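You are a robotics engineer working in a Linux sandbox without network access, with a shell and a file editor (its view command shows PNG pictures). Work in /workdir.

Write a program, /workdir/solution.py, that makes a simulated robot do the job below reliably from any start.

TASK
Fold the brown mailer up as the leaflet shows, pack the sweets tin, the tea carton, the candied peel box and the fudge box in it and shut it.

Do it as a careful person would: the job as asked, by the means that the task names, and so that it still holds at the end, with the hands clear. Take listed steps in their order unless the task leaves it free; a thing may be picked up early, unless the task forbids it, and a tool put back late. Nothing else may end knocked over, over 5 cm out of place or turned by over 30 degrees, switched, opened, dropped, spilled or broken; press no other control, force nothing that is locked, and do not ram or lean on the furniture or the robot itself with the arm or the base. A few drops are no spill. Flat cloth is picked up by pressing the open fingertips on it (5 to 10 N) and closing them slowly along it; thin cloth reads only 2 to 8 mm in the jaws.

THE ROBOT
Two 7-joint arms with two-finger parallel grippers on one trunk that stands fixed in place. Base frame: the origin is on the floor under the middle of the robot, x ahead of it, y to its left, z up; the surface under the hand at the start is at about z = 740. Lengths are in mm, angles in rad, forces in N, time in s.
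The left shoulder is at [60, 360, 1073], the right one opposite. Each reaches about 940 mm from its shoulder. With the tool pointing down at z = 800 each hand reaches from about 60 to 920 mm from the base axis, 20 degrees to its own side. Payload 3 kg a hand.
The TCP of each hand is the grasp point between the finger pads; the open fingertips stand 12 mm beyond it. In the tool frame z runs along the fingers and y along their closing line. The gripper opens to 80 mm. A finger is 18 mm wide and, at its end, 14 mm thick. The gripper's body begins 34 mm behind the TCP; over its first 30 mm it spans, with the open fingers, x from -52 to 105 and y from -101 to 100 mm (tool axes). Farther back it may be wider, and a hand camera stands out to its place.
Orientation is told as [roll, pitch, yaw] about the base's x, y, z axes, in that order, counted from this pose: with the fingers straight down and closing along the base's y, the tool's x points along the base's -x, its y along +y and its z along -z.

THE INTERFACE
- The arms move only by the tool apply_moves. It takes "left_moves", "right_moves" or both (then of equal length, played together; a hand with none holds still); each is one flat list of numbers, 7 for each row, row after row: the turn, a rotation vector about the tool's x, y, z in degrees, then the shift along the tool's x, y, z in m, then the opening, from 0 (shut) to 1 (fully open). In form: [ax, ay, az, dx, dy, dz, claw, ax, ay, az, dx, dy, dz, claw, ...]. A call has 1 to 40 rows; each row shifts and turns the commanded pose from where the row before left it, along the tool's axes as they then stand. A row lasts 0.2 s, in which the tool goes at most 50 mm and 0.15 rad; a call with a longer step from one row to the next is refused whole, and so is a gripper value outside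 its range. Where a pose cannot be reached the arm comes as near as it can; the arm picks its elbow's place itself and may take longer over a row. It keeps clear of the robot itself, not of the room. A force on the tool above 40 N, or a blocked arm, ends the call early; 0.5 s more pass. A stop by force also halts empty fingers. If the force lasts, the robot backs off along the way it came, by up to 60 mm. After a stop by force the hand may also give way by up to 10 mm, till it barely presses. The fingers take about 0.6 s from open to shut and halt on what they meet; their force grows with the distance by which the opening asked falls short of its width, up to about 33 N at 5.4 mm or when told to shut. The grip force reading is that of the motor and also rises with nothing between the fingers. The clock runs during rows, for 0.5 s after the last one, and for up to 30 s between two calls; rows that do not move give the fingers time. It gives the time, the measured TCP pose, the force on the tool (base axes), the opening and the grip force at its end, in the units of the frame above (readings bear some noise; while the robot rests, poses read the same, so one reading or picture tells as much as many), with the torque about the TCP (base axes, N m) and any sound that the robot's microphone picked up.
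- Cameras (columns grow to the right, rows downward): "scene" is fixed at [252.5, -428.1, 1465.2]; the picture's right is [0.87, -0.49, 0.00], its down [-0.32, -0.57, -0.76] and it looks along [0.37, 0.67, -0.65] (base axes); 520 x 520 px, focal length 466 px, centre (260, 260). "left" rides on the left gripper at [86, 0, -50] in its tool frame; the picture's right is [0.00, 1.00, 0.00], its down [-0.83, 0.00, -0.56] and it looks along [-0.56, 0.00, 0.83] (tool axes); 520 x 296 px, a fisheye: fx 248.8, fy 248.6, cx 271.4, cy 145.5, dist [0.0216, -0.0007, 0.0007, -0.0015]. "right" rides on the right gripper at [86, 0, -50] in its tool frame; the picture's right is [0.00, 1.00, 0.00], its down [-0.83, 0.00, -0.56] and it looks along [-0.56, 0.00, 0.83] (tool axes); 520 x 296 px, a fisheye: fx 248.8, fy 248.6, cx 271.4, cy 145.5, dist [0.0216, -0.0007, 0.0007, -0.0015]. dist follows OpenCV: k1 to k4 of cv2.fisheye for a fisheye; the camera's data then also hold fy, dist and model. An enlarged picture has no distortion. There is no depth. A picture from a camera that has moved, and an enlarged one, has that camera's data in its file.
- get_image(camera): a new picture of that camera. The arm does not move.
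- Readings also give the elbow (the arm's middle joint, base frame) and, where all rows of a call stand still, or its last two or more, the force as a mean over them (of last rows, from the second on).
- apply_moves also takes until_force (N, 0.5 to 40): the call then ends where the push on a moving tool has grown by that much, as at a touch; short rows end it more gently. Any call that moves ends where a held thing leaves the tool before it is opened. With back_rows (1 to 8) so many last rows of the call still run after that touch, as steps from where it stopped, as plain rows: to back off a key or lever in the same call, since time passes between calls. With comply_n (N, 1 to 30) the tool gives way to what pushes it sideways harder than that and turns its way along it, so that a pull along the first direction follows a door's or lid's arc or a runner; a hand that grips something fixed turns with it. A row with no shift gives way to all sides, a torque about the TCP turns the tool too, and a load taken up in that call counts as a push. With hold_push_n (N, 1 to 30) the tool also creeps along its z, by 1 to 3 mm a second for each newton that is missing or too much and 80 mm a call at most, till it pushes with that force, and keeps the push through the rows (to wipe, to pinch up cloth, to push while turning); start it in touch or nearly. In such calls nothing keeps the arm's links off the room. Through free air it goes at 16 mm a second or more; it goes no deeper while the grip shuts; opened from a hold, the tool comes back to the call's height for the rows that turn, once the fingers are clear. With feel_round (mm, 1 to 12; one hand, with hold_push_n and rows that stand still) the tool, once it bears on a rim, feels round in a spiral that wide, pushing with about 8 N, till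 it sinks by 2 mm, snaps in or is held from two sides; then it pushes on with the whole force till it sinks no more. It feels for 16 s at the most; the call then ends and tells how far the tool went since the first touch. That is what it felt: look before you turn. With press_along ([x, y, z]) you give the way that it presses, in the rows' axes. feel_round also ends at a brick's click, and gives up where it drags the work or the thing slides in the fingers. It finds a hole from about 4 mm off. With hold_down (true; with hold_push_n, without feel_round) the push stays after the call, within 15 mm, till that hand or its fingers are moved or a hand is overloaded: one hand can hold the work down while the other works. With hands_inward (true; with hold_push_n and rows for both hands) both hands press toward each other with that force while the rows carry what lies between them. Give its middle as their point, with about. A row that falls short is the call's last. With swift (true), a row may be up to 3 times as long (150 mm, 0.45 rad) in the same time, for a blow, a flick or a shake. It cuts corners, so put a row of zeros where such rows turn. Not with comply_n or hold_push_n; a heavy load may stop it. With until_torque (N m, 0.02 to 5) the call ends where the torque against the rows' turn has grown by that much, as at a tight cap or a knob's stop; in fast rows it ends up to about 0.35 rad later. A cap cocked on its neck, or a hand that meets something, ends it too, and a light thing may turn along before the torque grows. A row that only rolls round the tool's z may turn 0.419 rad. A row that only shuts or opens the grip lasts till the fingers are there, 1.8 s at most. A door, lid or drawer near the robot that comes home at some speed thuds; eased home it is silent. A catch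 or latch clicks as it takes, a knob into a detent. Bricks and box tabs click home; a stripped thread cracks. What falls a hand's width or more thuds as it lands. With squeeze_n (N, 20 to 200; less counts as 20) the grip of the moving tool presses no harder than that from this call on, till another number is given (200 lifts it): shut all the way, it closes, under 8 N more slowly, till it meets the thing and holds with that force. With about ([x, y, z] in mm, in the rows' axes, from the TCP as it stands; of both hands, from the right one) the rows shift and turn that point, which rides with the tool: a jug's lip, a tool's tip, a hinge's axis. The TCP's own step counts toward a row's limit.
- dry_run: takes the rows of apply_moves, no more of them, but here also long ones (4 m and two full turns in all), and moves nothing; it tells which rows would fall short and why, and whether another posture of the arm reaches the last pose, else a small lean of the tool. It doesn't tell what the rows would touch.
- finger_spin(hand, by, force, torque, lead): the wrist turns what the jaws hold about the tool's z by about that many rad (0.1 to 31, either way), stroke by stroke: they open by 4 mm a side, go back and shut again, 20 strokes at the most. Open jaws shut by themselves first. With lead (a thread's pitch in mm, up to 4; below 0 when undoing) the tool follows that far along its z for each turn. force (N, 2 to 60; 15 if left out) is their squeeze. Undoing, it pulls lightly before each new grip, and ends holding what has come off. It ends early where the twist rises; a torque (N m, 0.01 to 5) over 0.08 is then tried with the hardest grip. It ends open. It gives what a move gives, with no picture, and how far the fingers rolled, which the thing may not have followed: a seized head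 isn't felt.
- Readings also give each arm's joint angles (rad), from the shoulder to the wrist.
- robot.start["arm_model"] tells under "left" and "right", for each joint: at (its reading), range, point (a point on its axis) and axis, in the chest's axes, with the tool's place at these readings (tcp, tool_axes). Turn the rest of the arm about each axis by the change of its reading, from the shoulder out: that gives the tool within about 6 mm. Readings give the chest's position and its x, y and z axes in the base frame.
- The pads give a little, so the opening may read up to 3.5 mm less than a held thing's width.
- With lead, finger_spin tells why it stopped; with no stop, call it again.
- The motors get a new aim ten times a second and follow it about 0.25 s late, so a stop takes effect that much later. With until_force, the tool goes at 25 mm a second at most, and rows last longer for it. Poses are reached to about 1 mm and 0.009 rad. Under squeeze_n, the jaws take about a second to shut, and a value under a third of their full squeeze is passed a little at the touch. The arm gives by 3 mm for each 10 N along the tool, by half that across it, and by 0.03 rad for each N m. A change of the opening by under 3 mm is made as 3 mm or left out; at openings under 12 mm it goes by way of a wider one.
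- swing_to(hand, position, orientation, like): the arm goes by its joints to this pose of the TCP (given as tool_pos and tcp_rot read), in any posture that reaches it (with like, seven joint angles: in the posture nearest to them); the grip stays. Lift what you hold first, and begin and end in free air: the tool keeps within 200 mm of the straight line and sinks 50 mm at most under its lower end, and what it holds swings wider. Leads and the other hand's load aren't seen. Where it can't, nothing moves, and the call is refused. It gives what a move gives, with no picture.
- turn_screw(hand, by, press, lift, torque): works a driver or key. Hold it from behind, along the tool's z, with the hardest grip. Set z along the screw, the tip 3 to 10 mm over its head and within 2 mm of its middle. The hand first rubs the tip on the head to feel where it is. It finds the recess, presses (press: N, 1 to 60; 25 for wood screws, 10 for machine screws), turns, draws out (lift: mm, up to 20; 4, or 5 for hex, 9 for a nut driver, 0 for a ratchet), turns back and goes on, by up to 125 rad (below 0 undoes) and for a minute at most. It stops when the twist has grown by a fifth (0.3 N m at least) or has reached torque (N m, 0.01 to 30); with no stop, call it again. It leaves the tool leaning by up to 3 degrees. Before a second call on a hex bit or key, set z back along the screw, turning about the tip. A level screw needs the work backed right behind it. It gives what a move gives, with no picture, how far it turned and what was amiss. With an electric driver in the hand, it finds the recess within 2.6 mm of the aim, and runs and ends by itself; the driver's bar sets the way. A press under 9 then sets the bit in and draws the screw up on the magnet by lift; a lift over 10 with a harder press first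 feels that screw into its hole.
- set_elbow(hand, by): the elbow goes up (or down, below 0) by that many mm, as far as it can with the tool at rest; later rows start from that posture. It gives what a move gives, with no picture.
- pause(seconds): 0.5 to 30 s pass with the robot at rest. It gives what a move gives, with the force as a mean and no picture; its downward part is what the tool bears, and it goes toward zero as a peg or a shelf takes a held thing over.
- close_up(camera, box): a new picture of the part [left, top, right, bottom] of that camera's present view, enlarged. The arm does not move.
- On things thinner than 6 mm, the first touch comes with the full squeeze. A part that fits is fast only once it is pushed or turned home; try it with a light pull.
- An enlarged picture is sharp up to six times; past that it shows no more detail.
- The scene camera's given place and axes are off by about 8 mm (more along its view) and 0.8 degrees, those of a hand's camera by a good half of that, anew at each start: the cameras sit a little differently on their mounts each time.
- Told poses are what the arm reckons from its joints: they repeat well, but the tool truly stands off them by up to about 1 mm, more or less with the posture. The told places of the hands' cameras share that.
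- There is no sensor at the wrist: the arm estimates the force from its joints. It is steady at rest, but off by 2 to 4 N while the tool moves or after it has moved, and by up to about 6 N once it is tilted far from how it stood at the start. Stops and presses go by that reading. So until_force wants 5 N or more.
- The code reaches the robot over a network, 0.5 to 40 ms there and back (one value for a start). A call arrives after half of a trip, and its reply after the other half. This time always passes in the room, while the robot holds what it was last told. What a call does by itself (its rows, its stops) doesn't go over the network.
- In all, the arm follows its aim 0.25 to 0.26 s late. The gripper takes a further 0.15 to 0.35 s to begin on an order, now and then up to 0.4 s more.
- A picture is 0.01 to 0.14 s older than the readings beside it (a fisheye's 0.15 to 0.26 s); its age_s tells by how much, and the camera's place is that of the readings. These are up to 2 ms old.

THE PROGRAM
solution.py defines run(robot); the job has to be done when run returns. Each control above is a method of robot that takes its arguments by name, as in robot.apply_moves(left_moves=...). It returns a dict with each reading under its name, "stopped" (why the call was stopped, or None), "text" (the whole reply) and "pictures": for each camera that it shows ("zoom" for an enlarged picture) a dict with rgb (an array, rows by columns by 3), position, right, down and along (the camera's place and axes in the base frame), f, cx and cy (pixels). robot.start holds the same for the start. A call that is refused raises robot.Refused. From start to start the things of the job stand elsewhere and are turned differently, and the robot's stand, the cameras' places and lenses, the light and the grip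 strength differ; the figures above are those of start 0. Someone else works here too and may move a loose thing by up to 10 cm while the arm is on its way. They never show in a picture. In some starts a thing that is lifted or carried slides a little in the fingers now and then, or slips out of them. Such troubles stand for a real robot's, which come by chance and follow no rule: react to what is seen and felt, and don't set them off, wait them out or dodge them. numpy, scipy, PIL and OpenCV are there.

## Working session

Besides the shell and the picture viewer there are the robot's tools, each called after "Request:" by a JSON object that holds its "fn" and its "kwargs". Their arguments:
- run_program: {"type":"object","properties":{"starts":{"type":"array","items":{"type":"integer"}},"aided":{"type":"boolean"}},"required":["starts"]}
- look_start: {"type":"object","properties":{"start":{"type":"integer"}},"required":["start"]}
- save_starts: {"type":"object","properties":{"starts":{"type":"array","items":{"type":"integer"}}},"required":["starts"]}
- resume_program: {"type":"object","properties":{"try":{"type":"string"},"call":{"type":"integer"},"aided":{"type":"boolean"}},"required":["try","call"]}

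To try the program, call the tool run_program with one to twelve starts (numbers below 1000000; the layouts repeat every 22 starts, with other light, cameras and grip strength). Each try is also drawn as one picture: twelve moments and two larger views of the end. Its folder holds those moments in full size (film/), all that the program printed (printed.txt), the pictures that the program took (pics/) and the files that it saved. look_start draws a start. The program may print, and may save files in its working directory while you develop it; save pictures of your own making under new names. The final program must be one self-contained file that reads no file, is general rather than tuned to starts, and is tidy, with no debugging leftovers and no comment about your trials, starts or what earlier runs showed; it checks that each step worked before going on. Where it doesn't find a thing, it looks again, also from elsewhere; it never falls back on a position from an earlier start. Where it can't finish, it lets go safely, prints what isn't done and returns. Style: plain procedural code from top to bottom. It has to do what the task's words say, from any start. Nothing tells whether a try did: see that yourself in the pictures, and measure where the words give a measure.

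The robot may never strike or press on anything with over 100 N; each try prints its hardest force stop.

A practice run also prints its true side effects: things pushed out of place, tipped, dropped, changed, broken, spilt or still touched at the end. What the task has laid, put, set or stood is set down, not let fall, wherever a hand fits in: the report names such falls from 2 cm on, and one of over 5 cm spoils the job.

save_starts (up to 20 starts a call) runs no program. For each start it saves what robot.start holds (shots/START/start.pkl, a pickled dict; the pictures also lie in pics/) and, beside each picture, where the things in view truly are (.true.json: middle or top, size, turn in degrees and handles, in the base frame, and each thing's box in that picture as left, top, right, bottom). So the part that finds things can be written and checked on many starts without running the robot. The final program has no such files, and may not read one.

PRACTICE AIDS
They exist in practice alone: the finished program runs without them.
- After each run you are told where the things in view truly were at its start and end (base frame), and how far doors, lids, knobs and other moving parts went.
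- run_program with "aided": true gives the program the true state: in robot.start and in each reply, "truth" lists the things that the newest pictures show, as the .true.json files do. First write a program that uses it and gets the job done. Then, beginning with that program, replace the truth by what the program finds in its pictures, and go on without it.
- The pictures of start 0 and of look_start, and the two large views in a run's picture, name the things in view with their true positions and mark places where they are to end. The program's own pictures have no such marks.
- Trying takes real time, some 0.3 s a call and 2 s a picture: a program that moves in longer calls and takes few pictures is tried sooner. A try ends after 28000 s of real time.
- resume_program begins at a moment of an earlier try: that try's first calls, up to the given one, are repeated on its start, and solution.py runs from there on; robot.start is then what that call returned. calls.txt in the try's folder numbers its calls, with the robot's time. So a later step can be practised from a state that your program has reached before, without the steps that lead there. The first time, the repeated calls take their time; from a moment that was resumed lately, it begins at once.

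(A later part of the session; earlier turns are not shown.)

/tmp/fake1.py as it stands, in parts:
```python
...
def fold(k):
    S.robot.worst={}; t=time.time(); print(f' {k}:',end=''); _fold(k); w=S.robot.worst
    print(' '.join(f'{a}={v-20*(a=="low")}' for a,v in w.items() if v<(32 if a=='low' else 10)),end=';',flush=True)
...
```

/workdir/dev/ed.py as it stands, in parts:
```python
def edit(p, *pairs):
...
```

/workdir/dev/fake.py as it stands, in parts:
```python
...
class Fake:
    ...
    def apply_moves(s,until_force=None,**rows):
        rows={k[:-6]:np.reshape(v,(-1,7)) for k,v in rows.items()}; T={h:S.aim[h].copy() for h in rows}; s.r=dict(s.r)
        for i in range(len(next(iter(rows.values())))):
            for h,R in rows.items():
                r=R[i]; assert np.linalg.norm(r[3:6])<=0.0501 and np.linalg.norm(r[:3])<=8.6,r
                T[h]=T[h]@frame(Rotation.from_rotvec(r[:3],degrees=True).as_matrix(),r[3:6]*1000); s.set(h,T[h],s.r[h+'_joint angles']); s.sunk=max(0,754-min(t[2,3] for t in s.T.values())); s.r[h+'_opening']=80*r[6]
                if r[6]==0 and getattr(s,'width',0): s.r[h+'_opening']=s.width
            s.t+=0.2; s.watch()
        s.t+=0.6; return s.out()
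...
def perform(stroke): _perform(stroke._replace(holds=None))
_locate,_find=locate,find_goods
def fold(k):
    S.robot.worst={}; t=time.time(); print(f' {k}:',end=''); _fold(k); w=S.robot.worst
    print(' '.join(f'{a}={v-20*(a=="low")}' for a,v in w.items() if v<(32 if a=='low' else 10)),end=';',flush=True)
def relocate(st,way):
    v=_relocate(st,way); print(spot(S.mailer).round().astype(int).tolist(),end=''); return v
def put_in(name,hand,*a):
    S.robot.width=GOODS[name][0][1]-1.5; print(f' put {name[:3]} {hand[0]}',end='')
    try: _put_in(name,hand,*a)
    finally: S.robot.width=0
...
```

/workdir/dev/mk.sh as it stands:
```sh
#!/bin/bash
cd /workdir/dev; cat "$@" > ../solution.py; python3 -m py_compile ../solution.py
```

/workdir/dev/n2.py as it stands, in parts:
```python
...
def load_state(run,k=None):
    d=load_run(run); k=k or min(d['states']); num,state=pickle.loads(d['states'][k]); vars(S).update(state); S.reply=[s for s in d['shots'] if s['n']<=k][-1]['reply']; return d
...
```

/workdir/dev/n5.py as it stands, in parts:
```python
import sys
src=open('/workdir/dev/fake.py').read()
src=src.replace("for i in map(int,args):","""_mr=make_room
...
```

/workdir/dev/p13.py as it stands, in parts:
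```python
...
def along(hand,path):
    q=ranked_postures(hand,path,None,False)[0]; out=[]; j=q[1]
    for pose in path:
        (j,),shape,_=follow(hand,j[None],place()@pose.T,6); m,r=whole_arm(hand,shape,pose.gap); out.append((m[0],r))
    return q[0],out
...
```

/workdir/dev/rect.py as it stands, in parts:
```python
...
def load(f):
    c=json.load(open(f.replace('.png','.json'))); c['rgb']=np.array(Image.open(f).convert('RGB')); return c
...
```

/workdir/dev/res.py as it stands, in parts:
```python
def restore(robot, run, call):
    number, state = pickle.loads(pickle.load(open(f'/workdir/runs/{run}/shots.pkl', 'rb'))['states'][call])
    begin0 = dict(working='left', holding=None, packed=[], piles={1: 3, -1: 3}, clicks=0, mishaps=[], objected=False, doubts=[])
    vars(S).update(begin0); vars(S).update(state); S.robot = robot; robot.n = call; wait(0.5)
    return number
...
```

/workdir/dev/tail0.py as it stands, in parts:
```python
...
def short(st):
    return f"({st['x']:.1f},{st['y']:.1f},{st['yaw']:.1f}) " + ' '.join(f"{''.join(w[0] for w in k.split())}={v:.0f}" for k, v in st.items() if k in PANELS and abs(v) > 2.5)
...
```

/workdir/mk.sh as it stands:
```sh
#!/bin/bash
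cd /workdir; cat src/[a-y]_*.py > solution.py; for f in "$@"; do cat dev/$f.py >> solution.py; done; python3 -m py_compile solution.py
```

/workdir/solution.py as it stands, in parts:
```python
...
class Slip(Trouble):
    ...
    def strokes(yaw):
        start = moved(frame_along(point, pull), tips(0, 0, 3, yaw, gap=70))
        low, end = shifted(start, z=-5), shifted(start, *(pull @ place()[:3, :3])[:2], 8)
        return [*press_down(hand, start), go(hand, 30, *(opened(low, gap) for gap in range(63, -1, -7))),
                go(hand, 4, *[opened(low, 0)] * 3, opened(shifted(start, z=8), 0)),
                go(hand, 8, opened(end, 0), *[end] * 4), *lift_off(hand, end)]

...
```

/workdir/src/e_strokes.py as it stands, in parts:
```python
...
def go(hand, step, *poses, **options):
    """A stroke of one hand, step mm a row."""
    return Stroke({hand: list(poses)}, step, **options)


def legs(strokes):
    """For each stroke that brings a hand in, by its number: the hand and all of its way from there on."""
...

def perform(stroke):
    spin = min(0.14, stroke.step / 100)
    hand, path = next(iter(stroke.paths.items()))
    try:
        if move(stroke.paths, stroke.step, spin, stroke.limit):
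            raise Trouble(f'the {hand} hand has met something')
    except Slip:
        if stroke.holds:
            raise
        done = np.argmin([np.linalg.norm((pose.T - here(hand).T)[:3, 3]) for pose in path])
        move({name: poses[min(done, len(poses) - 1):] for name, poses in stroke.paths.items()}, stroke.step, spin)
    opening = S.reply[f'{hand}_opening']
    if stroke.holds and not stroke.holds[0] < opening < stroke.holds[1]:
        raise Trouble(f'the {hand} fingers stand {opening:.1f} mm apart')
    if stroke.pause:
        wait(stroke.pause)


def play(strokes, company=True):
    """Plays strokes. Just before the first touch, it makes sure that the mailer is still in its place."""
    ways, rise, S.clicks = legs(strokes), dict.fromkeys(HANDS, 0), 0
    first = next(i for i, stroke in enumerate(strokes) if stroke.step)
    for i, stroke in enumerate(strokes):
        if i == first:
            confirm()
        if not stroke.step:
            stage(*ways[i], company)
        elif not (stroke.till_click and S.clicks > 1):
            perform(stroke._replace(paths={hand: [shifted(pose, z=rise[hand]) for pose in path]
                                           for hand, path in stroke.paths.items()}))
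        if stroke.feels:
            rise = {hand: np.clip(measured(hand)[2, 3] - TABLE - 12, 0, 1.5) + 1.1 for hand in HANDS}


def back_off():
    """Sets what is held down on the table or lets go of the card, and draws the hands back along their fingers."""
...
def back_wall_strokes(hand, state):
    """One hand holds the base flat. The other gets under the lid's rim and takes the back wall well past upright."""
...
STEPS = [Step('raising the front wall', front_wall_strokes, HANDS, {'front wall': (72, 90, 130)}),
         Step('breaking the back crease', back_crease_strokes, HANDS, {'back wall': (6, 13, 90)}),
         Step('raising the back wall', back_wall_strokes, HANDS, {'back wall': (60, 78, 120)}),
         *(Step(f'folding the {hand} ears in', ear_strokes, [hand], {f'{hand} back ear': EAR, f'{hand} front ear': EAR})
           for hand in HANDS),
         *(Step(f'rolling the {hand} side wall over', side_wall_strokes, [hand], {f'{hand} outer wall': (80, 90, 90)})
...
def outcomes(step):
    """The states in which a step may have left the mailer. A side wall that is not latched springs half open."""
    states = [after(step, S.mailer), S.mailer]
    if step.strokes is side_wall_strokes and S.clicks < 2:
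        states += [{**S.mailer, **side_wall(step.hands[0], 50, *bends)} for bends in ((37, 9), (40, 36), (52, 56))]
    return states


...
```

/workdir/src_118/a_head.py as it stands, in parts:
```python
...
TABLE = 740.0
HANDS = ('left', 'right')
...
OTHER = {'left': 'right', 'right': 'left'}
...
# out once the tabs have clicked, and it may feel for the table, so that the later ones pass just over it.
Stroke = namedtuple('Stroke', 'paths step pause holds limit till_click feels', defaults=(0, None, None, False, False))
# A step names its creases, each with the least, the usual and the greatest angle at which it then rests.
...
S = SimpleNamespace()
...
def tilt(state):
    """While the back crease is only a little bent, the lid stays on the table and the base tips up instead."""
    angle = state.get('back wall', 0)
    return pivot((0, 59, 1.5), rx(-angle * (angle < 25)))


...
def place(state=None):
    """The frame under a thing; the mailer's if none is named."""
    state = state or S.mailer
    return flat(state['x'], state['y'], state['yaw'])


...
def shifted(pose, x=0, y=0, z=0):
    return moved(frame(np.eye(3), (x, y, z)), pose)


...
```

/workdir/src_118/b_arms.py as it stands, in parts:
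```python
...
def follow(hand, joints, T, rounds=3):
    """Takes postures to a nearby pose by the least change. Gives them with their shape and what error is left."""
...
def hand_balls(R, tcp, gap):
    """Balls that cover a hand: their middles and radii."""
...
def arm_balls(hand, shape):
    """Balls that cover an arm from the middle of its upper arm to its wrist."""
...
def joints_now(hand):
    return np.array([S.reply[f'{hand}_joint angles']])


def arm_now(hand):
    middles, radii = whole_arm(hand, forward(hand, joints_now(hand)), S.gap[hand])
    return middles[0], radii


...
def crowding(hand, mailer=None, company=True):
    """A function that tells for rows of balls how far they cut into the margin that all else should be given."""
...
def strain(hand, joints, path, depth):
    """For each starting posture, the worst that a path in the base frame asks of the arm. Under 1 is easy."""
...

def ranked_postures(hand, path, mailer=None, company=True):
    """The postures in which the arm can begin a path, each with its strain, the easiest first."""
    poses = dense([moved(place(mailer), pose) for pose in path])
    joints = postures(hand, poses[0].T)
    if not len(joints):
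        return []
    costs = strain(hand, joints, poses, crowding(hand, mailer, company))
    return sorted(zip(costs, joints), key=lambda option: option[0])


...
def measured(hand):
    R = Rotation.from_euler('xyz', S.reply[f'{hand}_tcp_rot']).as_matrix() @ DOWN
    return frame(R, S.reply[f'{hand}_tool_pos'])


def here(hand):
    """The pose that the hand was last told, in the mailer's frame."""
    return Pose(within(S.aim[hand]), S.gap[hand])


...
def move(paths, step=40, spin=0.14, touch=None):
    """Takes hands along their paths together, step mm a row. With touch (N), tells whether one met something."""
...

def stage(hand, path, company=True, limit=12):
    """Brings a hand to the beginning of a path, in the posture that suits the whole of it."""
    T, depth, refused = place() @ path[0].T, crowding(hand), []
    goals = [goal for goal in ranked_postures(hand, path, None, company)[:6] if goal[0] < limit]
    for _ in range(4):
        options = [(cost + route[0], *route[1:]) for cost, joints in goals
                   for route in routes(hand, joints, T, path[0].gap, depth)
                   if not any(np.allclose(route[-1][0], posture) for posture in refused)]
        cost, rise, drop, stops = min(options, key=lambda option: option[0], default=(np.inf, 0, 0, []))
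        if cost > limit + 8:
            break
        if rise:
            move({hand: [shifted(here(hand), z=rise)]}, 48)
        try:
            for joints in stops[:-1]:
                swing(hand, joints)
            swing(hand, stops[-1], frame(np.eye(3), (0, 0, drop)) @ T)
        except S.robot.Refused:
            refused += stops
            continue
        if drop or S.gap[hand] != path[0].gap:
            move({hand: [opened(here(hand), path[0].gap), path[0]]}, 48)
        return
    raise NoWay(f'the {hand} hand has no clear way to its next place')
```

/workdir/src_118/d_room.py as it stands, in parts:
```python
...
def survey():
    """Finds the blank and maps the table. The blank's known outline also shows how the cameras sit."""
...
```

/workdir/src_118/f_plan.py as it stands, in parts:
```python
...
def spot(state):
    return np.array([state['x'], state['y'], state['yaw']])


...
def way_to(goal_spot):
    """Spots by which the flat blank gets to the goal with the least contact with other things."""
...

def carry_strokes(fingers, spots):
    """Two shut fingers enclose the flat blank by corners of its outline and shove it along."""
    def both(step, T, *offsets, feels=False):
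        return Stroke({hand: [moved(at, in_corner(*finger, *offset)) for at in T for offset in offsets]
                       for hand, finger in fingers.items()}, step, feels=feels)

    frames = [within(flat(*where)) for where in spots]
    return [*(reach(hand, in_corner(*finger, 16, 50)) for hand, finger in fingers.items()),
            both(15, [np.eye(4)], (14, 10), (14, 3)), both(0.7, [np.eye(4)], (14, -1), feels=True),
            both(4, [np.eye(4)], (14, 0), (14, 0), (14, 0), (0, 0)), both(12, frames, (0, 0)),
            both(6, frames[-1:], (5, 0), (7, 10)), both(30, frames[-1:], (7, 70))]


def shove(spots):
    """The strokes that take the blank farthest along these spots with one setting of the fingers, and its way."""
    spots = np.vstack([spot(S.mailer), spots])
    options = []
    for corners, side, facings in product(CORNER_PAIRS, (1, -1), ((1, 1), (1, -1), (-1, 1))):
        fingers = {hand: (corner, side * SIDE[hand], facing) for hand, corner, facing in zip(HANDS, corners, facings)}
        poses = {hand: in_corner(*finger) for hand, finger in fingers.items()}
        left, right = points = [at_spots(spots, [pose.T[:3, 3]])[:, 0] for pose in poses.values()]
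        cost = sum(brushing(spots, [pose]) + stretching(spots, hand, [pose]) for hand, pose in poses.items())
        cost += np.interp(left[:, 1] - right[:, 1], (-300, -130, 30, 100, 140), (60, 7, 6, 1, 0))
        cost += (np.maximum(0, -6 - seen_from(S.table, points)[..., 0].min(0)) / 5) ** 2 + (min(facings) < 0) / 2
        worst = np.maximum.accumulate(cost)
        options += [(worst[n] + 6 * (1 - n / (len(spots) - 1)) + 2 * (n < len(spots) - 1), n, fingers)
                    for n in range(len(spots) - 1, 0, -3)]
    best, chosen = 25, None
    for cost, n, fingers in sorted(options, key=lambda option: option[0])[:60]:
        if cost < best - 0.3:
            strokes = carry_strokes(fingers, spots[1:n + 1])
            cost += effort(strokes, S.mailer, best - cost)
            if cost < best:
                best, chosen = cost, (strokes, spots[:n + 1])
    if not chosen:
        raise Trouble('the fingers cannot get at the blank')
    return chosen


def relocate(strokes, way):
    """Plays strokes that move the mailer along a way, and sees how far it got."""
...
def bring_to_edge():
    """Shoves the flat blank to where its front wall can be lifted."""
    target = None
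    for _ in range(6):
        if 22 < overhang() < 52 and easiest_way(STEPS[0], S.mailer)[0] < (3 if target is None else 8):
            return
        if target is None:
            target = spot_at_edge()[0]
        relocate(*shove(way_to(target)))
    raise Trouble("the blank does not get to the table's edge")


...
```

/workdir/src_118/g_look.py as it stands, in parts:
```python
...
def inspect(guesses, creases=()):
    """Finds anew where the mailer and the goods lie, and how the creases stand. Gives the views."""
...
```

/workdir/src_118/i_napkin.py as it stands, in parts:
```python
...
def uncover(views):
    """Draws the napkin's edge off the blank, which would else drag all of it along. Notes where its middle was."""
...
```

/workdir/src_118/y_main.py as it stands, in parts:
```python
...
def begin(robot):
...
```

```bash
cd /workdir; cp -r src src_121; python3 - <<'E'
import sys; sys.path.insert(0,'dev')
from ed import edit
edit('src/a_head.py',
 ("Stroke = namedtuple('Stroke', 'paths step pause holds limit till_click feels', defaults=(0, None, None, False, False))",
  "Stroke = namedtuple('Stroke', 'paths step pause holds limit till_click hover', defaults=(0, None, None, False, None))"),
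 ("angle * (angle < 25)", "angle * (angle < 32)"))
edit('src/b_arms.py',
 ('''def ranked_postures(hand, path, mailer=None, company=True):
''','''def blocking(hand, joints, meetings):
    """For each starting posture, a cost for an arm that will be in the other hand's way.

    The meetings are pairs of poses that this hand and the other one will have at the same time.
    """
    worst = np.zeros(len(joints))
    for own, other in meetings:
        joints, shape, _ = follow(hand, joints, place() @ own.T)
        T = place() @ other.T
        (middles, radii), (others, other_radii) = arm_balls(hand, shape), hand_balls(T[:3, :3], T[:3, 3], other.gap)
        gaps = np.linalg.norm(middles[:, :, None] - others, axis=-1) - radii[:, None] - other_radii
        worst = np.maximum(worst, (np.maximum(0, 50 - gaps.min((1, 2))) / 15) ** 2)
    return worst


def ranked_postures(hand, path, mailer=None, company=True, meetings=()):
'''),
 ("costs = strain(hand, joints, poses, crowding(hand, mailer, company))",
  "costs = strain(hand, joints, poses, crowding(hand, mailer, company)) + blocking(hand, joints, meetings)"),
 ("def stage(hand, path, company=True, limit=12):","def stage(hand, path, company=True, meetings=(), limit=12):"),
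 ("ranked_postures(hand, path, None, company)[:6]","ranked_postures(hand, path, None, company, meetings)[:6]"))
edit('src/e_strokes.py',
 ('''def perform(stroke):
''','''def meetings_of(hand, strokes):
    """Pairs of poses that a hand and the other one will have at the same time, till the hand is brought in anew."""
    now, pairs = {}, []
    for stroke in strokes:
        if hand in now and hand in stroke.paths and not stroke.step:
            break
        for i in range(max(map(len, stroke.paths.values()))):
            now.update({name: path[min(i, len(path) - 1)] for name, path in stroke.paths.items()})
            if len(now) == 2:
                pairs.append((now[hand], now[OTHER[hand]]))
    return pairs


def feel_table():
    """Lowers the fingertips of both hands till the table holds them up. Gives the height at which it does."""
    for _ in range(3):
        free = [hand for hand in HANDS if measured(hand)[2, 3] - S.aim[hand][2, 3] < 1]
        if free:
            move({hand: [shifted(here(hand), z=-1.2)] for hand in free}, 0.7)
    return {hand: min(1.5, measured(hand)[2, 3] - TABLE - 12) for hand in HANDS}


def perform(stroke):
'''),
 ("            stage(*ways[i], company)\n","            hand, path = ways[i]\n            stage(hand, path, company, meetings_of(hand, strokes[i:]))\n"),
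 ('''        if stroke.feels:
            rise = {hand: np.clip(measured(hand)[2, 3] - TABLE - 12, 0, 1.5) + 1.1 for hand in HANDS}
''','''        if stroke.hover:
            rise = {hand: height + stroke.hover for hand, height in feel_table().items()}
'''))
edit('src/f_plan.py',
 ('''def carry_strokes(fingers, spots):
    """Two shut fingers enclose the flat blank by corners of its outline and shove it along."""
    def both(step, T, *offsets, feels=False):''','''def carry_strokes(fingers, spots, hover):
    """Two shut fingers enclose the flat blank by corners of its outline and shove it, so far above the table."""
    def both(step, T, *offsets, **options):'''),
 ("step, feels=feels)","step, **options)"),
 ("(14, -1), feels=True)","(14, -1), hover=hover)"),
 ("def shove(spots):","def shove(spots, hover):"),
 ("carry_strokes(fingers, spots[1:n + 1])","carry_strokes(fingers, spots[1:n + 1], hover)"),
 ('''    """Shoves the flat blank to where its front wall can be lifted."""
    target = None
    for _ in range(6):''','''    """Shoves the flat blank to where its front wall can be lifted. If it lags behind, the fingers are set lower."""
    target, hover = None, 1.1
    for _ in range(8):'''),
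 ('''        relocate(*shove(way_to(target)))
''','''        strokes, way = shove(way_to(target), hover)
        relocate(strokes, way)
        if np.linalg.norm((spot(S.mailer) - way[-1])[:2]) > 15:
            hover = max(0.3, hover - 0.4)
'''))
E
grep -n "Stroke =" -B6 src/a_head.py; ./mk.sh; awk 'length>120' solution.py
python3 - <<'E'
s=open('/workdir/dev/fake.py').read()
s=s.replace("                if r[6]==0 and getattr","                s.r[h+'_tool_pos']=list(s.r[h+'_tool_pos']); s.r[h+'_tool_pos'][2]=max(s.r[h+'_tool_pos'][2],752.2) if abs(T[h][2,2])>0.999 and r[6]==0 else s.r[h+'_tool_pos'][2]\n                if r[6]==0 and getattr")
s=s.replace("_locate,_find=locate,find_goods\n","""_locate,_find=locate,find_goods
_stage=stage
def stage(hand,path,company=True,meetings=(),limit=12):
    try: _stage(hand,path,company,meetings,limit)
    finally:
        if meetings:
            o=ranked_postures(hand,path,None,company); J=np.array([q for c,q in o]); b=blocking(hand,J,meetings); c=np.array([c for c,q in o]); k=np.argmin(b+c); mine=blocking(hand,joints_now(hand),meetings)[0]
            if mine>1 or b[0]>3: print(f'<{hand[0]} free {c[0]:.1f}+{b[0]:.1f} best {c[k]:.1f}+{b[k]:.1f} got {mine:.1f}>',end='')
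""")
open('/workdir/dev/fake.py','w').write(s)
E
(timeout 280 python3 dev/fake.py 9 18 11 > /tmp/f1.txt 2>&1 &) ; timeout 280 python3 dev/fake.py 2 15 1 > /tmp/f2.txt 2>&1; sleep 5; cat /tmp/f1.txt /tmp/f2.txt
```

```text
64-# What the opening reads with one layer of card in the fingers, and with a side wall that is rolled over.
65-CARD, DOUBLE_WALL = (1.2, 5.5), (7, 20)
66-
67-Pose = namedtuple('Pose', 'T gap')
68-# A stroke may end with a pause or with a check of the opening, and it may have a limit to its force. It may be left
69-# out once the tabs have clicked, and it may feel for the table, so that the later ones pass just over it.
70:Stroke = namedtuple('Stroke', 'paths step pause holds limit till_click hover', defaults=(0, None, None, False, None))
START 9 0:[360, 116, -90]; 1:<l free 0.0+6.8 best 0.0+0.0 got 0.0>; 2:low=5; 3:[460, 116, -114]low=8; 4:[480, 116, -82]; 5:; 6:; 7: put fud l draw swe l [454, 425] put swe l draw tea l [577, 386] put tea l draw can l [616, 366] put can l; 8:[500, -4, -90]; 9:; 10:; 11:<l free 0.0+5.0 best 0.2+2.9 got 2.2>; calls 385 clock 700 cpu 80
START 18 0:[410, 72, -89]; 1:<l free 0.0+3.5 best 0.0+0.0 got 0.0>; 2:; 3:[470, 92, -113]low=7; 4:[470, 92, -97]; 5:; 6:; 7: put tea l put can l put fud l draw swe l [463, 393] put swe l; 8:[490, 32, -89]; 9:; 10:; 11:<l free 0.0+5.2 best 0.0+4.6 got 4.4>; calls 360 clock 660 cpu 65
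START 11 0:[357, 128, -90]; 1:<l free 0.0+7.3 best 0.0+0.1 got 0.0>; 2:low=5;START 2 0:[507, 140, -90]<l free 0.0+1.9 best 0.0+1.8 got 1.8>; 1:<l free 0.0+3.7 best 0.0+0.0 got 0.0>; 2:low=5; 3:low=5; 4:; 5:; 6:; 7: put swe l put tea l put fud l draw can l [715, 408] put can lwall=9; 8:[507, 0, -90]; 9:; 10:; 11:<l free 0.0+5.0 best 0.1+0.1 got 0.3>; calls 331 clock 611 cpu 46
START 15 0:[360, 128, -90]; 1:<l free 0.0+7.3 best 0.0+0.1 got 0.0>; 2:low=5; 3:[520, 128, -98]; 4:; 5:; 6:; 7: put fud l put tea l put swe l draw can l [586, 403] put can lwall=5; 8:[500, 8, -90]; 9:; 10:; 11:<l free 0.0+5.0 best 0.5+3.2 got 2.5>; calls 349 clock 644 cpu 53
START 1 0:[408, 104, -90]; 1:<l free 0.0+4.4 best 0.0+0.1 got 0.1>; 2:<l free 0.5+31.6 best 0.7+0.0 got 0.0>; 3:low=5; 4:<l free 0.5+6.6 best 0.7+0.0 got 0.0>; 5:; 6:; 7: put swe l put can l draw tea l [427, 394] put tea l draw fud l [678, 414] put fud l; 8:[508, 4, -90]; 9:; 10:; 11:<l free 0.0+4.9 best 0.0+3.6 got 3.5>; calls 341 clock 630 cpu 57
```

```bash
cd /workdir; cat /tmp/f1.txt | tail -1; cat > /tmp/d75.py <<'E'
exec(open('/workdir/dev/n2.py').read().split("if __name__")[0])
d=load_state('124_start75',84)
for l in open('/workdir/runs/124_start75/log.txt'):
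    n,name,r=l.split(' ',2); r=eval(r)
    if int(n) in (113,116,119):
        S.reply=r; S.gap={'left':80,'right':0}
        (a,ra),(b,rb)=arm_now('left'),arm_now('right'); G=np.linalg.norm(a[:,None]-b,axis=2)-ra[:,None]-rb; print(n,G.min(),np.unravel_index(G.argmin(),G.shape))
d=load_state('124_start75',84)
st=back_wall_strokes('right',S.mailer); hand,path=legs(st)[0]; M=meetings_of(hand,st)
o=ranked_postures(hand,path); J=np.array([q for c,q in o]); b=blocking(hand,J,M)
for (c,q),x in list(zip(o,b))[:14]: print(round(c,1),round(x,1),q)
print(joints_now('left'))
# can the pushed mailer be found?
import json
def pic(n):
    j=json.load(open(f'/workdir/runs/121_start75/pics/{n}.json')); j={k:(np.array(v) if isinstance(v,list) else v) for k,v in j.items()}; j['rgb']=np.array(Image.open(f'/workdir/runs/121_start75/pics/{n}.png').convert('RGB')); return j
print({k:v for k,v in pic('128_left').items() if k!='rgb'})
print({k:v for k,v in d['shots'][-1]['picture'].items() if k!='rgb'})
E
python3 /tmp/d75.py; grep -n "def make_view" -A32 src/c_see.py
```

```text
START 11 0:[357, 128, -90]; 1:<l free 0.0+7.3 best 0.0+0.1 got 0.0>; 2:low=5; 3:[537, 128, -114]low=11; 4:; 5:<l free 0.6+1.1 best 0.6+1.1 got 1.1>;113 79.13084227046826 (np.int64(6), np.int64(23))
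116 54.07579865466002 (np.int64(6), np.int64(23))
119 26.559779666728446 (np.int64(7), np.int64(21))
1.5 42.4 [-1.11 -0.68  1.61  2.89  1.3   0.71 -2.28]
1.6 37.1 [-1.1  -0.85  1.63  2.88  1.4   0.86 -2.32]
2.6 33.0 [-1.09 -1.02  1.64  2.87  1.48  1.02 -2.35]
2.9 0.2 [ 0.15 -0.09 -0.    3.01  0.    0.23 -1.42]
2.9 0.2 [ 0.15 -0.09 -0.    3.01  0.    0.23 -1.42]
3.3 31.2 [-1.08 -1.19  1.66  2.87  1.55  1.18 -2.35]
3.7 32.5 [-1.06 -1.37  1.67  2.87  1.62  1.35 -2.35]
4.0 0.1 [-0.01 -0.09  0.18  3.    0.07  0.23 -1.47]
4.0 0.2 [ 0.3  -0.09 -0.18  3.   -0.07  0.23 -1.38]
4.1 41.5 [-1.11 -0.53  1.58  2.9   1.19  0.57 -2.22]
10.5 0.1 [-0.16 -0.1   0.35  3.    0.14  0.23 -1.52]
10.5 0.3 [ 0.46 -0.1  -0.35  3.   -0.14  0.23 -1.33]
23.1 32.7 [ 1.26 -0.22 -1.33  2.96 -0.75  0.32 -0.91]
23.2 0.0 [-0.97 -0.22  1.33  2.96  0.75  0.32 -1.94]
[[-0.74 -0.67  0.82  2.79  0.71  0.98 -2.07]]
{'position': array([ 324.7,  432.2, 1093.3]), 'right': array([ 1., -0.,  0.]), 'down': array([-0.  , -0.7 ,  0.72]), 'along': array([ 0.  , -0.72, -0.7 ]), 'f': 248.8, 'cx': 271.4, 'cy': 145.5, 'fy': 248.6, 'dist': array([ 0.02, -0.  ,  0.  , -0.  ]), 'model': 'fisheye', 'age_s': 0.173}
{'position': array([365.7, 401.8, 805.3]), 'right': array([ 1.  , -0.01,  0.  ]), 'down': array([-0.01, -0.83,  0.56]), 'along': array([-0.  , -0.56, -0.83]), 'f': 248.8, 'cx': 271.4, 'cy': 145.5, 'fy': 248.6, 'dist': array([ 0.02, -0.  ,  0.  , -0.  ]), 'model': 'fisheye', 'age_s': 0.173}
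5:def make_view(camera, picture):
6-    """A picture with its colours split into hue, set right for the camera's cast, and brightness."""
7-    log = np.log(picture['rgb'].astype(np.float32) + 8)
8-    hue = cv2.GaussianBlur(log[..., (0, 2)] - log[..., 1:2], (0, 0), 0.6)
9-    light = log.mean(2)
10-    if camera not in S.cast:
11-        S.cast[camera] = np.median(hue[(np.abs(hue).max(2) < 0.22) & (light > 4.1)], 0) - TABLE_HUE / 4
12-    usable = cv2.erode((light > 2.7).astype(np.float32), np.ones((3, 3)))
13-    if camera in HANDS:
14-        for side in (-1, 1):
15-            cv2.circle(usable, (int(picture['cx'] + side * (18 + 1.2 * S.gap[camera])), 243), 40, 0, -1)
16-        usable[245:] = 0
17-    view = SimpleNamespace(camera=camera, picture=picture, hue=(hue - S.cast[camera]).astype(np.float32),
18-                           light=light, usable=usable, likeness={},
19-                           axes=np.array([picture[k] for k in ('right', 'down', 'along')]).T)
20-    for hand in set(HANDS) - {camera}:
21-        middles, radii = arm_now(hand)
22-        ahead = seen_from(eye(view), middles)
23-        sizes = 1.15 * picture['f'] * radii / np.maximum(ahead[:, 2], radii)
24-        for pixel, size, depth in zip(project(view, middles), sizes, ahead[:, 2]):
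25-            if depth > 60:
26-                cv2.circle(usable, (int(pixel[0]), int(pixel[1])), int(size), 0, -1)
27-    return view
28-
29-
30-def take(camera, points=None):
31-    """A new view; the scene camera's is enlarged to the given points."""
32-    if points is None:
33-        return make_view(camera, S.robot.get_image(camera=camera)['pictures'][camera])
34-    pixels = project(S.scene, points)
35-    size = S.scene.light.shape[::-1]
36-    half = min(np.ptp(pixels, axis=0).max() / 2 + 15, min(size) / 2)
37-    middle = np.clip((pixels.min(0) + pixels.max(0)) / 2, half, np.array(size) - half)
```

```bash
cd /workdir; cat /tmp/f1.txt | tail -1; cat > dev/s_two.py <<'E'

def main(robot):
    if robot.start['clock'] > 100:
        restore(robot, '124_start75', 84); robot.n = 119
        S.aim = {h: measured(h) for h in HANDS}; S.gap = {'left': 80, 'right': 0}; S.working = 'right'
        back_off()
        inspect(outcomes(STEPS[2]), STEPS[2].creases); print(short(S.mailer))
        fold(2)
        return
    begin(robot)
    _f = feel_table
    def feel():
        r = _f(); print('feel', {h: round(float(v), 1) for h, v in r.items()}, [S.reply[h + '_force'][2] for h in HANDS]); return r
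    globals()['feel_table'] = feel
    uncover(survey())
    fold(0); fold(1); fold(2)
E
./mk.sh tail0 res s_two
```

```text
START 11 0:[357, 128, -90]; 1:<l free 0.0+7.3 best 0.0+0.1 got 0.0>; 2:low=5; 3:[537, 128, -114]low=11; 4:; 5:<l free 0.6+1.1 best 0.6+1.1 got 1.1>; 6:; 7: put fud l put tea l put swe l put can l; 8:[477, 8, -90]; 9:; 10:; 11:<r free 0.0+5.2 best 0.2+0.0 got 0.0>low=10; calls 341 clock 629 cpu 54
```

Request:
{"fn": "run_program", "kwargs": {"starts": [68,75,1], "aided": true}}

```text
start 68: the program ran to its end; ended at 175 s after 105 calls; force stops 0; side effects: none; picture: runs/125_start68/film.png
truly, at the start (base frame, mm): brown mailer middle [563.0, 153.0, 741.0], turned -95.0 degrees; sweets tin middle [544.0, 437.0, 750.0], turned -1.0 degrees; brown mailer inside top [567.0, 153.0, 743.0], turned -95.0 degrees; tea carton middle [644.0, 496.0, 750.0], turned 43.0 degrees; candied peel box middle [753.0, 469.0, 749.0], turned 83.0 degrees; fudge box middle [745.0, 365.0, 750.0], turned 179.0 degrees; brown mailer right front ear middle [464.0, 46.0, 741.0], turned to -0.0 degrees (shut 90.0, open 0.0); brown mailer front wall middle [474.0, 161.0, 741.0], turned to 0.0 degrees (shut 90.0, open 0.0); brown mailer right outer wall middle [552.0, 29.0, 741.0], turned to -0.0 degrees (shut 90.0, open 0.0); brown mailer left front ear middle [485.0, 277.0, 741.0], turned to -0.0 degrees (shut 90.0, open 0.0); brown mailer right wall top middle [549.0, -6.0, 741.0], turned to 0.0 degrees (shut 90.0, open 0.0); brown mailer right inner wall middle [546.0, -40.0, 741.0], turned to 0.0 degrees (shut 90.0, open 0.0); brown mailer left inner wall middle [581.0, 347.0, 741.0], turned to 0.0 degrees (shut 90.0, open 0.0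); brown mailer left wall top middle [578.0, 313.0, 741.0], turned to 0.0 degrees (shut 90.0, open 0.0); brown mailer left outer wall middle [575.0, 278.0, 741.0], turned to -0.0 degrees (shut 90.0, open 0.0); holder side middle [475.0, -185.0, 766.0], turned -90.0 degrees
truly, at the end (base frame, mm): brown mailer middle [511.0, 141.0, 742.0], turned -88.0 degrees; sweets tin middle [544.0, 437.0, 750.0], turned -1.0 degrees; brown mailer inside top [515.0, 141.0, 743.0], turned -88.0 degrees; tea carton middle [644.0, 496.0, 750.0], turned 43.0 degrees; candied peel box middle [753.0, 469.0, 749.0], turned 83.0 degrees; fudge box middle [745.0, 365.0, 750.0], turned 179.0 degrees; brown mailer left lid wing middle [594.0, 250.0, 859.0], turned to 0.5 degrees (shut 90.0, open 0.0); brown mailer right lid wing middle [602.0, 39.0, 859.0], turned to 0.1 degrees (shut 90.0, open 0.0); brown mailer right front ear middle [447.0, 23.0, 771.0], turned to -15.4 degrees (shut 90.0, open 0.0); holder side middle [475.0, -185.0, 766.0], turned -90.0 degrees; brown mailer left front ear middle [438.0, 253.0, 771.0], turned to -15.4 degrees (shut 90.0, open 0.0); holder side middle [521.0, -185.0, 766.0], turned -90.0 degrees; brown mailer tuck flap middle [617.0, 145.0, 942.0], turned to 0.6 degrees (shut 90.0, open 0.0); brown mailer right inner wall middle [519.0, -53.0, 742.0], turned to 0.3 degrees (shut 90.0, open 0.0); brown mailer left inner wall middle [503.0, 335.0, 742.0], turned to -0.0 degrees (shut 90.0, open 0.0); holder side middle [567.0, -185.0, 766.0], turned -90.0 degrees
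truly, parts that move: brown mailer right front ear turns from 90 (shut) to 0 (open) degrees: -0 at the start, -34.6 to 0.1 on the way, -15.4 at the end; brown mailer front wall turns from 90 (shut) to 0 (open) degrees: 0 at the start, 0 to 148.6 on the way, 85.6 at the end; brown mailer right outer wall turns from 90 (shut) to 0 (open) degrees: -0 at the start, -0.5 to 0.2 on the way, -0 at the end; brown mailer left front ear turns from 90 (shut) to 0 (open) degrees: -0 at the start, -34.6 to -0 on the way, -15.4 at the end; brown mailer right wall top turns from 90 (shut) to 0 (open) degrees: 0 at the start, -0.3 to 0 on the way, -0.2 at the end; brown mailer right inner wall turns from 90 (shut) to 0 (open) degrees: 0 at the start, -0.1 to 0.5 on the way, 0.3 at the end; brown mailer left inner wall turns from 90 (shut) to 0 (open) degrees: 0 at the start, 0 to 0 on the way, -0 at the end; brown mailer left wall top turns from 90 (shut) to 0 (open) degrees: 0 at the start, 0 to 0.1 on the way, 0.1 at the end
[11] survey (563.3,152.8,-95.3)   | off 0.2,0.3,-0.3 {'swe': (545, 437, 179), 'tea': (645, 496, 43), 'can': (755, 468, 83), 'fud': (746, 364, 179)}
--0@11 feel {'left': -2.0, 'right': 1.1} [1.1, 5.7]
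[34] q0.79 [509. 140. -90.]   | off 0.1,-0.5,0.3
[60] q0.82 86    | off 1.2,-0.3,0.1
--1@60 [82] q0.82 19    | off 0.7,-3.1,0.2 tilt 18
--2@82 [105] q0.78 77    | off 0.3,0.2,0.2
real 361 cpu 31 clock 175.4

start 75: the program ran to its end; ended at 230 s after 136 calls; force stops 1, the hardest at 43 N; side effects: none; picture: runs/125_start75/film.png
truly, at the start (base frame, mm): brown mailer middle [408.0, 125.0, 741.0], turned -118.0 degrees; sweets tin middle [452.0, 483.0, 750.0], turned 135.0 degrees; brown mailer inside top [411.0, 123.0, 743.0], turned -118.0 degrees; tea carton middle [575.0, 464.0, 750.0], turned 3.0 degrees; candied peel box middle [614.0, 247.0, 749.0], turned -63.0 degrees; fudge box middle [474.0, 391.0, 750.0], turned 156.0 degrees; brown mailer lid middle [566.0, 40.0, 741.0], turned to -0.0 degrees (shut 90.0, open 0.0); brown mailer back wall middle [488.0, 82.0, 741.0], turned to -0.0 degrees (shut 90.0, open 0.0); brown mailer right lid wing middle [516.0, -53.0, 741.0], turned to 0.0 degrees (shut 90.0, open 0.0); brown mailer right back ear middle [431.0, -20.0, 741.0], turned to 0.0 degrees (shut 90.0, open 0.0); brown mailer tuck flap middle [641.0, -1.0, 741.0], turned to -0.0 degrees (shut 90.0, open 0.0); brown mailer left lid wing middle [616.0, 132.0, 741.0], turned to 0.0 degrees (shut 90.0, open 0.0); brown mailer left back ear middle [542.0, 185.0, 741.0], turned to 0.0 degrees (shut 90.0, open 0.0); brown mailer right outer wall middle [348.0, 15.0, 741.0], turned to -0.0 degrees (shut 90.0, open 0.0); brown mailer right wall top middle [332.0, -15.0, 741.0], turned to 0.0 degrees (shut 90.0, open 0.0); brown mailer left front ear middle [385.0, 270.0, 741.0], turned to -0.0 degrees (shut 90.0, open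 0.0)
truly, at the end (base frame, mm): brown mailer middle [362.0, 116.0, 742.0], turned -91.0 degrees; sweets tin middle [452.0, 483.0, 750.0], turned 135.0 degrees; brown mailer inside top [366.0, 115.0, 743.0], turned -91.0 degrees; tea carton middle [575.0, 464.0, 750.0], turned 3.0 degrees; candied peel box middle [615.0, 247.0, 749.0], turned -62.0 degrees; fudge box middle [474.0, 391.0, 750.0], turned 156.0 degrees; brown mailer right lid wing middle [445.0, 9.0, 860.0], turned to 0.1 degrees (shut 90.0, open 0.0); brown mailer left lid wing middle [449.0, 219.0, 860.0], turned to 1.0 degrees (shut 90.0, open 0.0); brown mailer right front ear middle [291.0, 2.0, 771.0], turned to -17.9 degrees (shut 90.0, open 0.0); brown mailer tuck flap middle [464.0, 114.0, 943.0], turned to 0.6 degrees (shut 90.0, open 0.0); brown mailer right inner wall middle [358.0, -79.0, 742.0], turned to 0.0 degrees (shut 90.0, open 0.0); holder side middle [325.0, -235.0, 766.0], turned -90.0 degrees; brown mailer right wall top middle [359.0, -44.0, 742.0], turned to 0.7 degrees (shut 90.0, open 0.0); holder side middle [371.0, -235.0, 766.0], turned -90.0 degrees; brown mailer right back ear middle [426.0, -2.0, 771.0], turned to -1.1 degrees (shut 90.0, open 0.0); brown mailer right outer wall middle [360.0, -9.0, 742.0], turned to 0.1 degrees (shut 90.0, open 0.0)
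truly, parts that move: brown mailer lid turns from 90 (shut) to 0 (open) degrees: -0 at the start, -0.1 to 10.4 on the way, 1.3 at the end; brown mailer back wall turns from 90 (shut) to 0 (open) degrees: -0 at the start, -0 to 138.3 on the way, 76.8 at the end; brown mailer right lid wing turns from 90 (shut) to 0 (open) degrees: 0 at the start, 0 to 0.1 on the way, 0.1 at the end; brown mailer right back ear turns from 90 (shut) to 0 (open) degrees: 0 at the start, -5.5 to 0 on the way, -1.1 at the end; brown mailer tuck flap turns from 90 (shut) to 0 (open) degrees: -0 at the start, -0 to 3 on the way, 0.6 at the end; brown mailer left lid wing turns from 90 (shut) to 0 (open) degrees: 0 at the start, 0 to 1.4 on the way, 1 at the end; brown mailer left back ear turns from 90 (shut) to 0 (open) degrees: 0 at the start, -5.5 to 1.2 on the way, -1.1 at the end; brown mailer right outer wall turns from 90 (shut) to 0 (open) degrees: -0 at the start, -0.1 to 0.1 on the way, 0.1 at the end
[13] survey (409.0,125.6,-118.6)   | off -1.0,0.6,-0.6 {'swe': (454, 485, 134), 'tea': (577, 466, 5), 'can': (616, 246, 117), 'fud': (477, 391, 156)}
--0@13 feel {'left': -0.2, 'right': -4.2} [4.6, 1.0]
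   force right 29 at call 26
   STOP 27 apply_moves stopped in row 11 (right hand): the force on the tool passed its limit at 43 N (the readin
While moving the mailer: stopped in row 11 (right hand): the force on the tool passed its limit at 43 N (the readings are from after the stop).
[39] q0.72 [ 374.  116. -100.]   | off 0.6,0.4,0.2
feel {'left': -0.1, 'right': 0.3} [5.1, 4.6]
[63] q0.70 [361. 115. -91.]   | off 0.4,0.9,0.2
(nolook r 81) [89] q0.69 85    | off 0.4,0.7,-0.3
--1@89 [113] q0.72 17    | off 0.4,-2.5,-0.3 tilt 18
--2@113 [136] q0.72 78    | off 1.1,0.2,-0.1
real 435 cpu 41 clock 229.8

start 1: the program ran to its end; ended at 178 s after 103 calls; force stops 0; side effects: none; picture: runs/125_start1/film.png
truly, at the start (base frame, mm): brown mailer middle [434.0, 127.0, 741.0], turned -100.0 degrees; sweets tin middle [633.0, 286.0, 750.0], turned -161.0 degrees; brown mailer inside top [438.0, 126.0, 743.0], turned -100.0 degrees; tea carton middle [424.0, 451.0, 750.0], turned 10.0 degrees; candied peel box middle [514.0, 452.0, 749.0], turned -110.0 degrees; fudge box middle [674.0, 453.0, 750.0], turned 148.0 degrees; brown mailer right back ear middle [502.0, -4.0, 741.0], turned to 0.0 degrees (shut 90.0, open 0.0); brown mailer back wall middle [524.0, 111.0, 741.0], turned to -0.0 degrees (shut 90.0, open 0.0); brown mailer right outer wall middle [412.0, 4.0, 741.0], turned to -0.0 degrees (shut 90.0, open 0.0); brown mailer right wall top middle [406.0, -31.0, 741.0], turned to 0.0 degrees (shut 90.0, open 0.0); brown mailer right lid wing middle [593.0, -9.0, 741.0], turned to 0.0 degrees (shut 90.0, open 0.0); brown mailer lid middle [611.0, 95.0, 741.0], turned to -0.0 degrees (shut 90.0, open 0.0); brown mailer right inner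 wall middle [400.0, -65.0, 741.0], turned to 0.0 degrees (shut 90.0, open 0.0); brown mailer right front ear middle [326.0, 28.0, 741.0], turned to -0.0 degrees (shut 90.0, open 0.0); brown mailer front wall middle [346.0, 143.0, 741.0], turned to 0.0 degrees (shut 90.0, open 0.0); brown mailer left back ear middle [543.0, 225.0, 741.0], turned to 0.0 degrees (shut 90.0, open 0.0)
truly, at the end (base frame, mm): brown mailer middle [411.0, 103.0, 742.0], turned -90.0 degrees; sweets tin middle [633.0, 286.0, 750.0], turned -161.0 degrees; brown mailer inside top [415.0, 103.0, 743.0], turned -90.0 degrees; tea carton middle [424.0, 451.0, 750.0], turned 10.0 degrees; candied peel box middle [514.0, 452.0, 749.0], turned -110.0 degrees; fudge box middle [674.0, 453.0, 750.0], turned 148.0 degrees; brown mailer right lid wing middle [497.0, -2.0, 860.0], turned to 0.1 degrees (shut 90.0, open 0.0); brown mailer left lid wing middle [496.0, 209.0, 860.0], turned to 0.5 degrees (shut 90.0, open 0.0); brown mailer right front ear middle [342.0, -12.0, 771.0], turned to -20.1 degrees (shut 90.0, open 0.0); brown mailer left front ear middle [341.0, 217.0, 771.0], turned to -20.1 degrees (shut 90.0, open 0.0); brown mailer tuck flap middle [513.0, 104.0, 943.0], turned to 0.6 degrees (shut 90.0, open 0.0); holder side middle [375.0, -235.0, 766.0], turned -90.0 degrees; brown mailer right inner wall middle [412.0, -91.0, 742.0], turned to -0.0 degrees (shut 90.0, open 0.0); brown mailer left inner wall middle [410.0, 297.0, 741.0], turned to 0.3 degrees (shut 90.0, open 0.0); holder side middle [421.0, -235.0, 766.0], turned -90.0 degrees; brown mailer right wall top middle [412.0, -57.0, 742.0], turned to 0.0 degrees (shut 90.0, open 0.0)
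truly, parts that move: brown mailer right back ear turns from 90 (shut) to 0 (open) degrees: 0 at the start, -5.4 to 0 on the way, -5.4 at the end; brown mailer back wall turns from 90 (shut) to 0 (open) degrees: -0 at the start, -0 to 138.2 on the way, 76.9 at the end; brown mailer right outer wall turns from 90 (shut) to 0 (open) degrees: -0 at the start, -0 to 0.4 on the way, 0.4 at the end; brown mailer right wall top turns from 90 (shut) to 0 (open) degrees: 0 at the start, 0 to 0 on the way, 0 at the end; brown mailer right lid wing turns from 90 (shut) to 0 (open) degrees: 0 at the start, 0 to 0.1 on the way, 0.1 at the end; brown mailer lid turns from 90 (shut) to 0 (open) degrees: -0 at the start, -0.1 to 10.9 on the way, 1.3 at the end; brown mailer right inner wall turns from 90 (shut) to 0 (open) degrees: 0 at the start, 0 to 0 on the way, -0 at the end; brown mailer right front ear turns from 90 (shut) to 0 (open) degrees: -0 at the start, -45.4 to 0.1 on the way, -20.1 at the end
[11] survey (435.5,129.6,-100.3)   | off -2.8,1.0,-0.3 {'swe': (635, 288, 19), 'tea': (427, 454, 11), 'can': (517, 454, 69), 'fud': (677, 454, 146)}
--0@11 feel {'left': 0.5, 'right': 1.4} [3.8, 4.6]
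[32] q0.77 [410. 106. -90.]   | off -2.3,1.6,-0.1
(nolook r 50) [58] q0.69 88    | off -2.8,0.9,-0.3
--1@58 [80] q0.70 18    | off -2.7,-0.7,-0.2 tilt 18
--2@80 [103] q0.63 78    | off -3.3,1.3,0.3
real 353 cpu 32 clock 178.1
```

Request:
{"fn": "resume_program", "kwargs": {"try": "124_start75", "call": 119, "aided": true}}

```text
start 75: the program ran to its end; ended at 343 s after 95 calls; force stops 1, the hardest at 40 N; side effects: none; picture: runs/126_start75/film.png
truly, at the start (base frame, mm): brown mailer middle [408.0, 125.0, 741.0], turned -118.0 degrees; sweets tin middle [452.0, 483.0, 750.0], turned 135.0 degrees; brown mailer inside top [411.0, 123.0, 743.0], turned -118.0 degrees; tea carton middle [575.0, 464.0, 750.0], turned 3.0 degrees; candied peel box middle [614.0, 247.0, 749.0], turned -63.0 degrees; fudge box middle [474.0, 391.0, 750.0], turned 156.0 degrees; brown mailer lid middle [566.0, 40.0, 741.0], turned to -0.0 degrees (shut 90.0, open 0.0); brown mailer back wall middle [488.0, 82.0, 741.0], turned to -0.0 degrees (shut 90.0, open 0.0); brown mailer right lid wing middle [516.0, -53.0, 741.0], turned to 0.0 degrees (shut 90.0, open 0.0); brown mailer right back ear middle [431.0, -20.0, 741.0], turned to 0.0 degrees (shut 90.0, open 0.0); brown mailer tuck flap middle [641.0, -1.0, 741.0], turned to -0.0 degrees (shut 90.0, open 0.0); brown mailer left lid wing middle [616.0, 132.0, 741.0], turned to 0.0 degrees (shut 90.0, open 0.0); brown mailer left back ear middle [542.0, 185.0, 741.0], turned to 0.0 degrees (shut 90.0, open 0.0); brown mailer right outer wall middle [348.0, 15.0, 741.0], turned to -0.0 degrees (shut 90.0, open 0.0); brown mailer right wall top middle [332.0, -15.0, 741.0], turned to 0.0 degrees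 (shut 90.0, open 0.0); brown mailer left front ear middle [385.0, 270.0, 741.0], turned to -0.0 degrees (shut 90.0, open 0.0)
truly, at the end (base frame, mm): brown mailer middle [443.0, 179.0, 742.0], turned -68.0 degrees; sweets tin middle [452.0, 483.0, 750.0], turned 135.0 degrees; brown mailer inside top [447.0, 181.0, 743.0], turned -68.0 degrees; tea carton middle [575.0, 464.0, 750.0], turned 3.0 degrees; candied peel box middle [637.0, 397.0, 749.0], turned 2.0 degrees; fudge box middle [474.0, 391.0, 750.0], turned 156.0 degrees; brown mailer right lid wing middle [563.0, 114.0, 860.0], turned to 0.2 degrees (shut 90.0, open 0.0); brown mailer left lid wing middle [484.0, 309.0, 859.0], turned to 0.5 degrees (shut 90.0, open 0.0); brown mailer right front ear middle [423.0, 47.0, 771.0], turned to -16.1 degrees (shut 90.0, open 0.0); brown mailer right inner wall middle [516.0, -1.0, 742.0], turned to 0.2 degrees (shut 90.0, open 0.0); brown mailer tuck flap middle [540.0, 218.0, 942.0], turned to 0.9 degrees (shut 90.0, open 0.0); brown mailer right wall top middle [503.0, 31.0, 742.0], turned to -0.2 degrees (shut 90.0, open 0.0); brown mailer right back ear middle [549.0, 97.0, 771.0], turned to -1.0 degrees (shut 90.0, open 0.0); brown mailer right outer wall middle [490.0, 63.0, 742.0], turned to 0.0 degrees (shut 90.0, open 0.0); brown mailer lid middle [523.0, 212.0, 859.0], turned to 1.3 degrees (shut 90.0, open 0.0); brown mailer left front ear middle [337.0, 260.0, 771.0], turned to -16.2 degrees (shut 90.0, open 0.0)
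truly, parts that move: brown mailer lid turns from 90 (shut) to 0 (open) degrees: -0 at the start, -0.7 to 10.6 on the way, 1.3 at the end; brown mailer back wall turns from 90 (shut) to 0 (open) degrees: -0 at the start, -0 to 137.6 on the way, 76.3 at the end; brown mailer right lid wing turns from 90 (shut) to 0 (open) degrees: 0 at the start, 0 to 0.2 on the way, 0.2 at the end; brown mailer right back ear turns from 90 (shut) to 0 (open) degrees: 0 at the start, -4.4 to 0.9 on the way, -1 at the end; brown mailer tuck flap turns from 90 (shut) to 0 (open) degrees: -0 at the start, -0 to 3 on the way, 0.9 at the end; brown mailer left lid wing turns from 90 (shut) to 0 (open) degrees: 0 at the start, 0 to 0.6 on the way, 0.5 at the end; brown mailer left back ear turns from 90 (shut) to 0 (open) degrees: 0 at the start, -4.4 to 0.7 on the way, -4.4 at the end; brown mailer right outer wall turns from 90 (shut) to 0 (open) degrees: -0 at the start, -0.5 to 1 on the way, 0 at the end
[129] q0.76 30    | off -1.1,-7.2,-0.4 tilt 30
(259.0,176.3,-117.4) fw=84 lfe=-17 rfe=-17 bw=30
--2@129 [146] q0.70 [523. 115. -46.]   | off 3.6,-6.9,0.5 tilt 30
[171] q0.75 27    | off 3.4,-5.4,0.6 tilt 28
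[188] q0.69 [446. 178. -69.]   | off 1.5,-5.9,-0.1 tilt 28
[213] q0.74 77    | off 0.8,1.1,-0.1
real 403 cpu 46 clock 342.6
```

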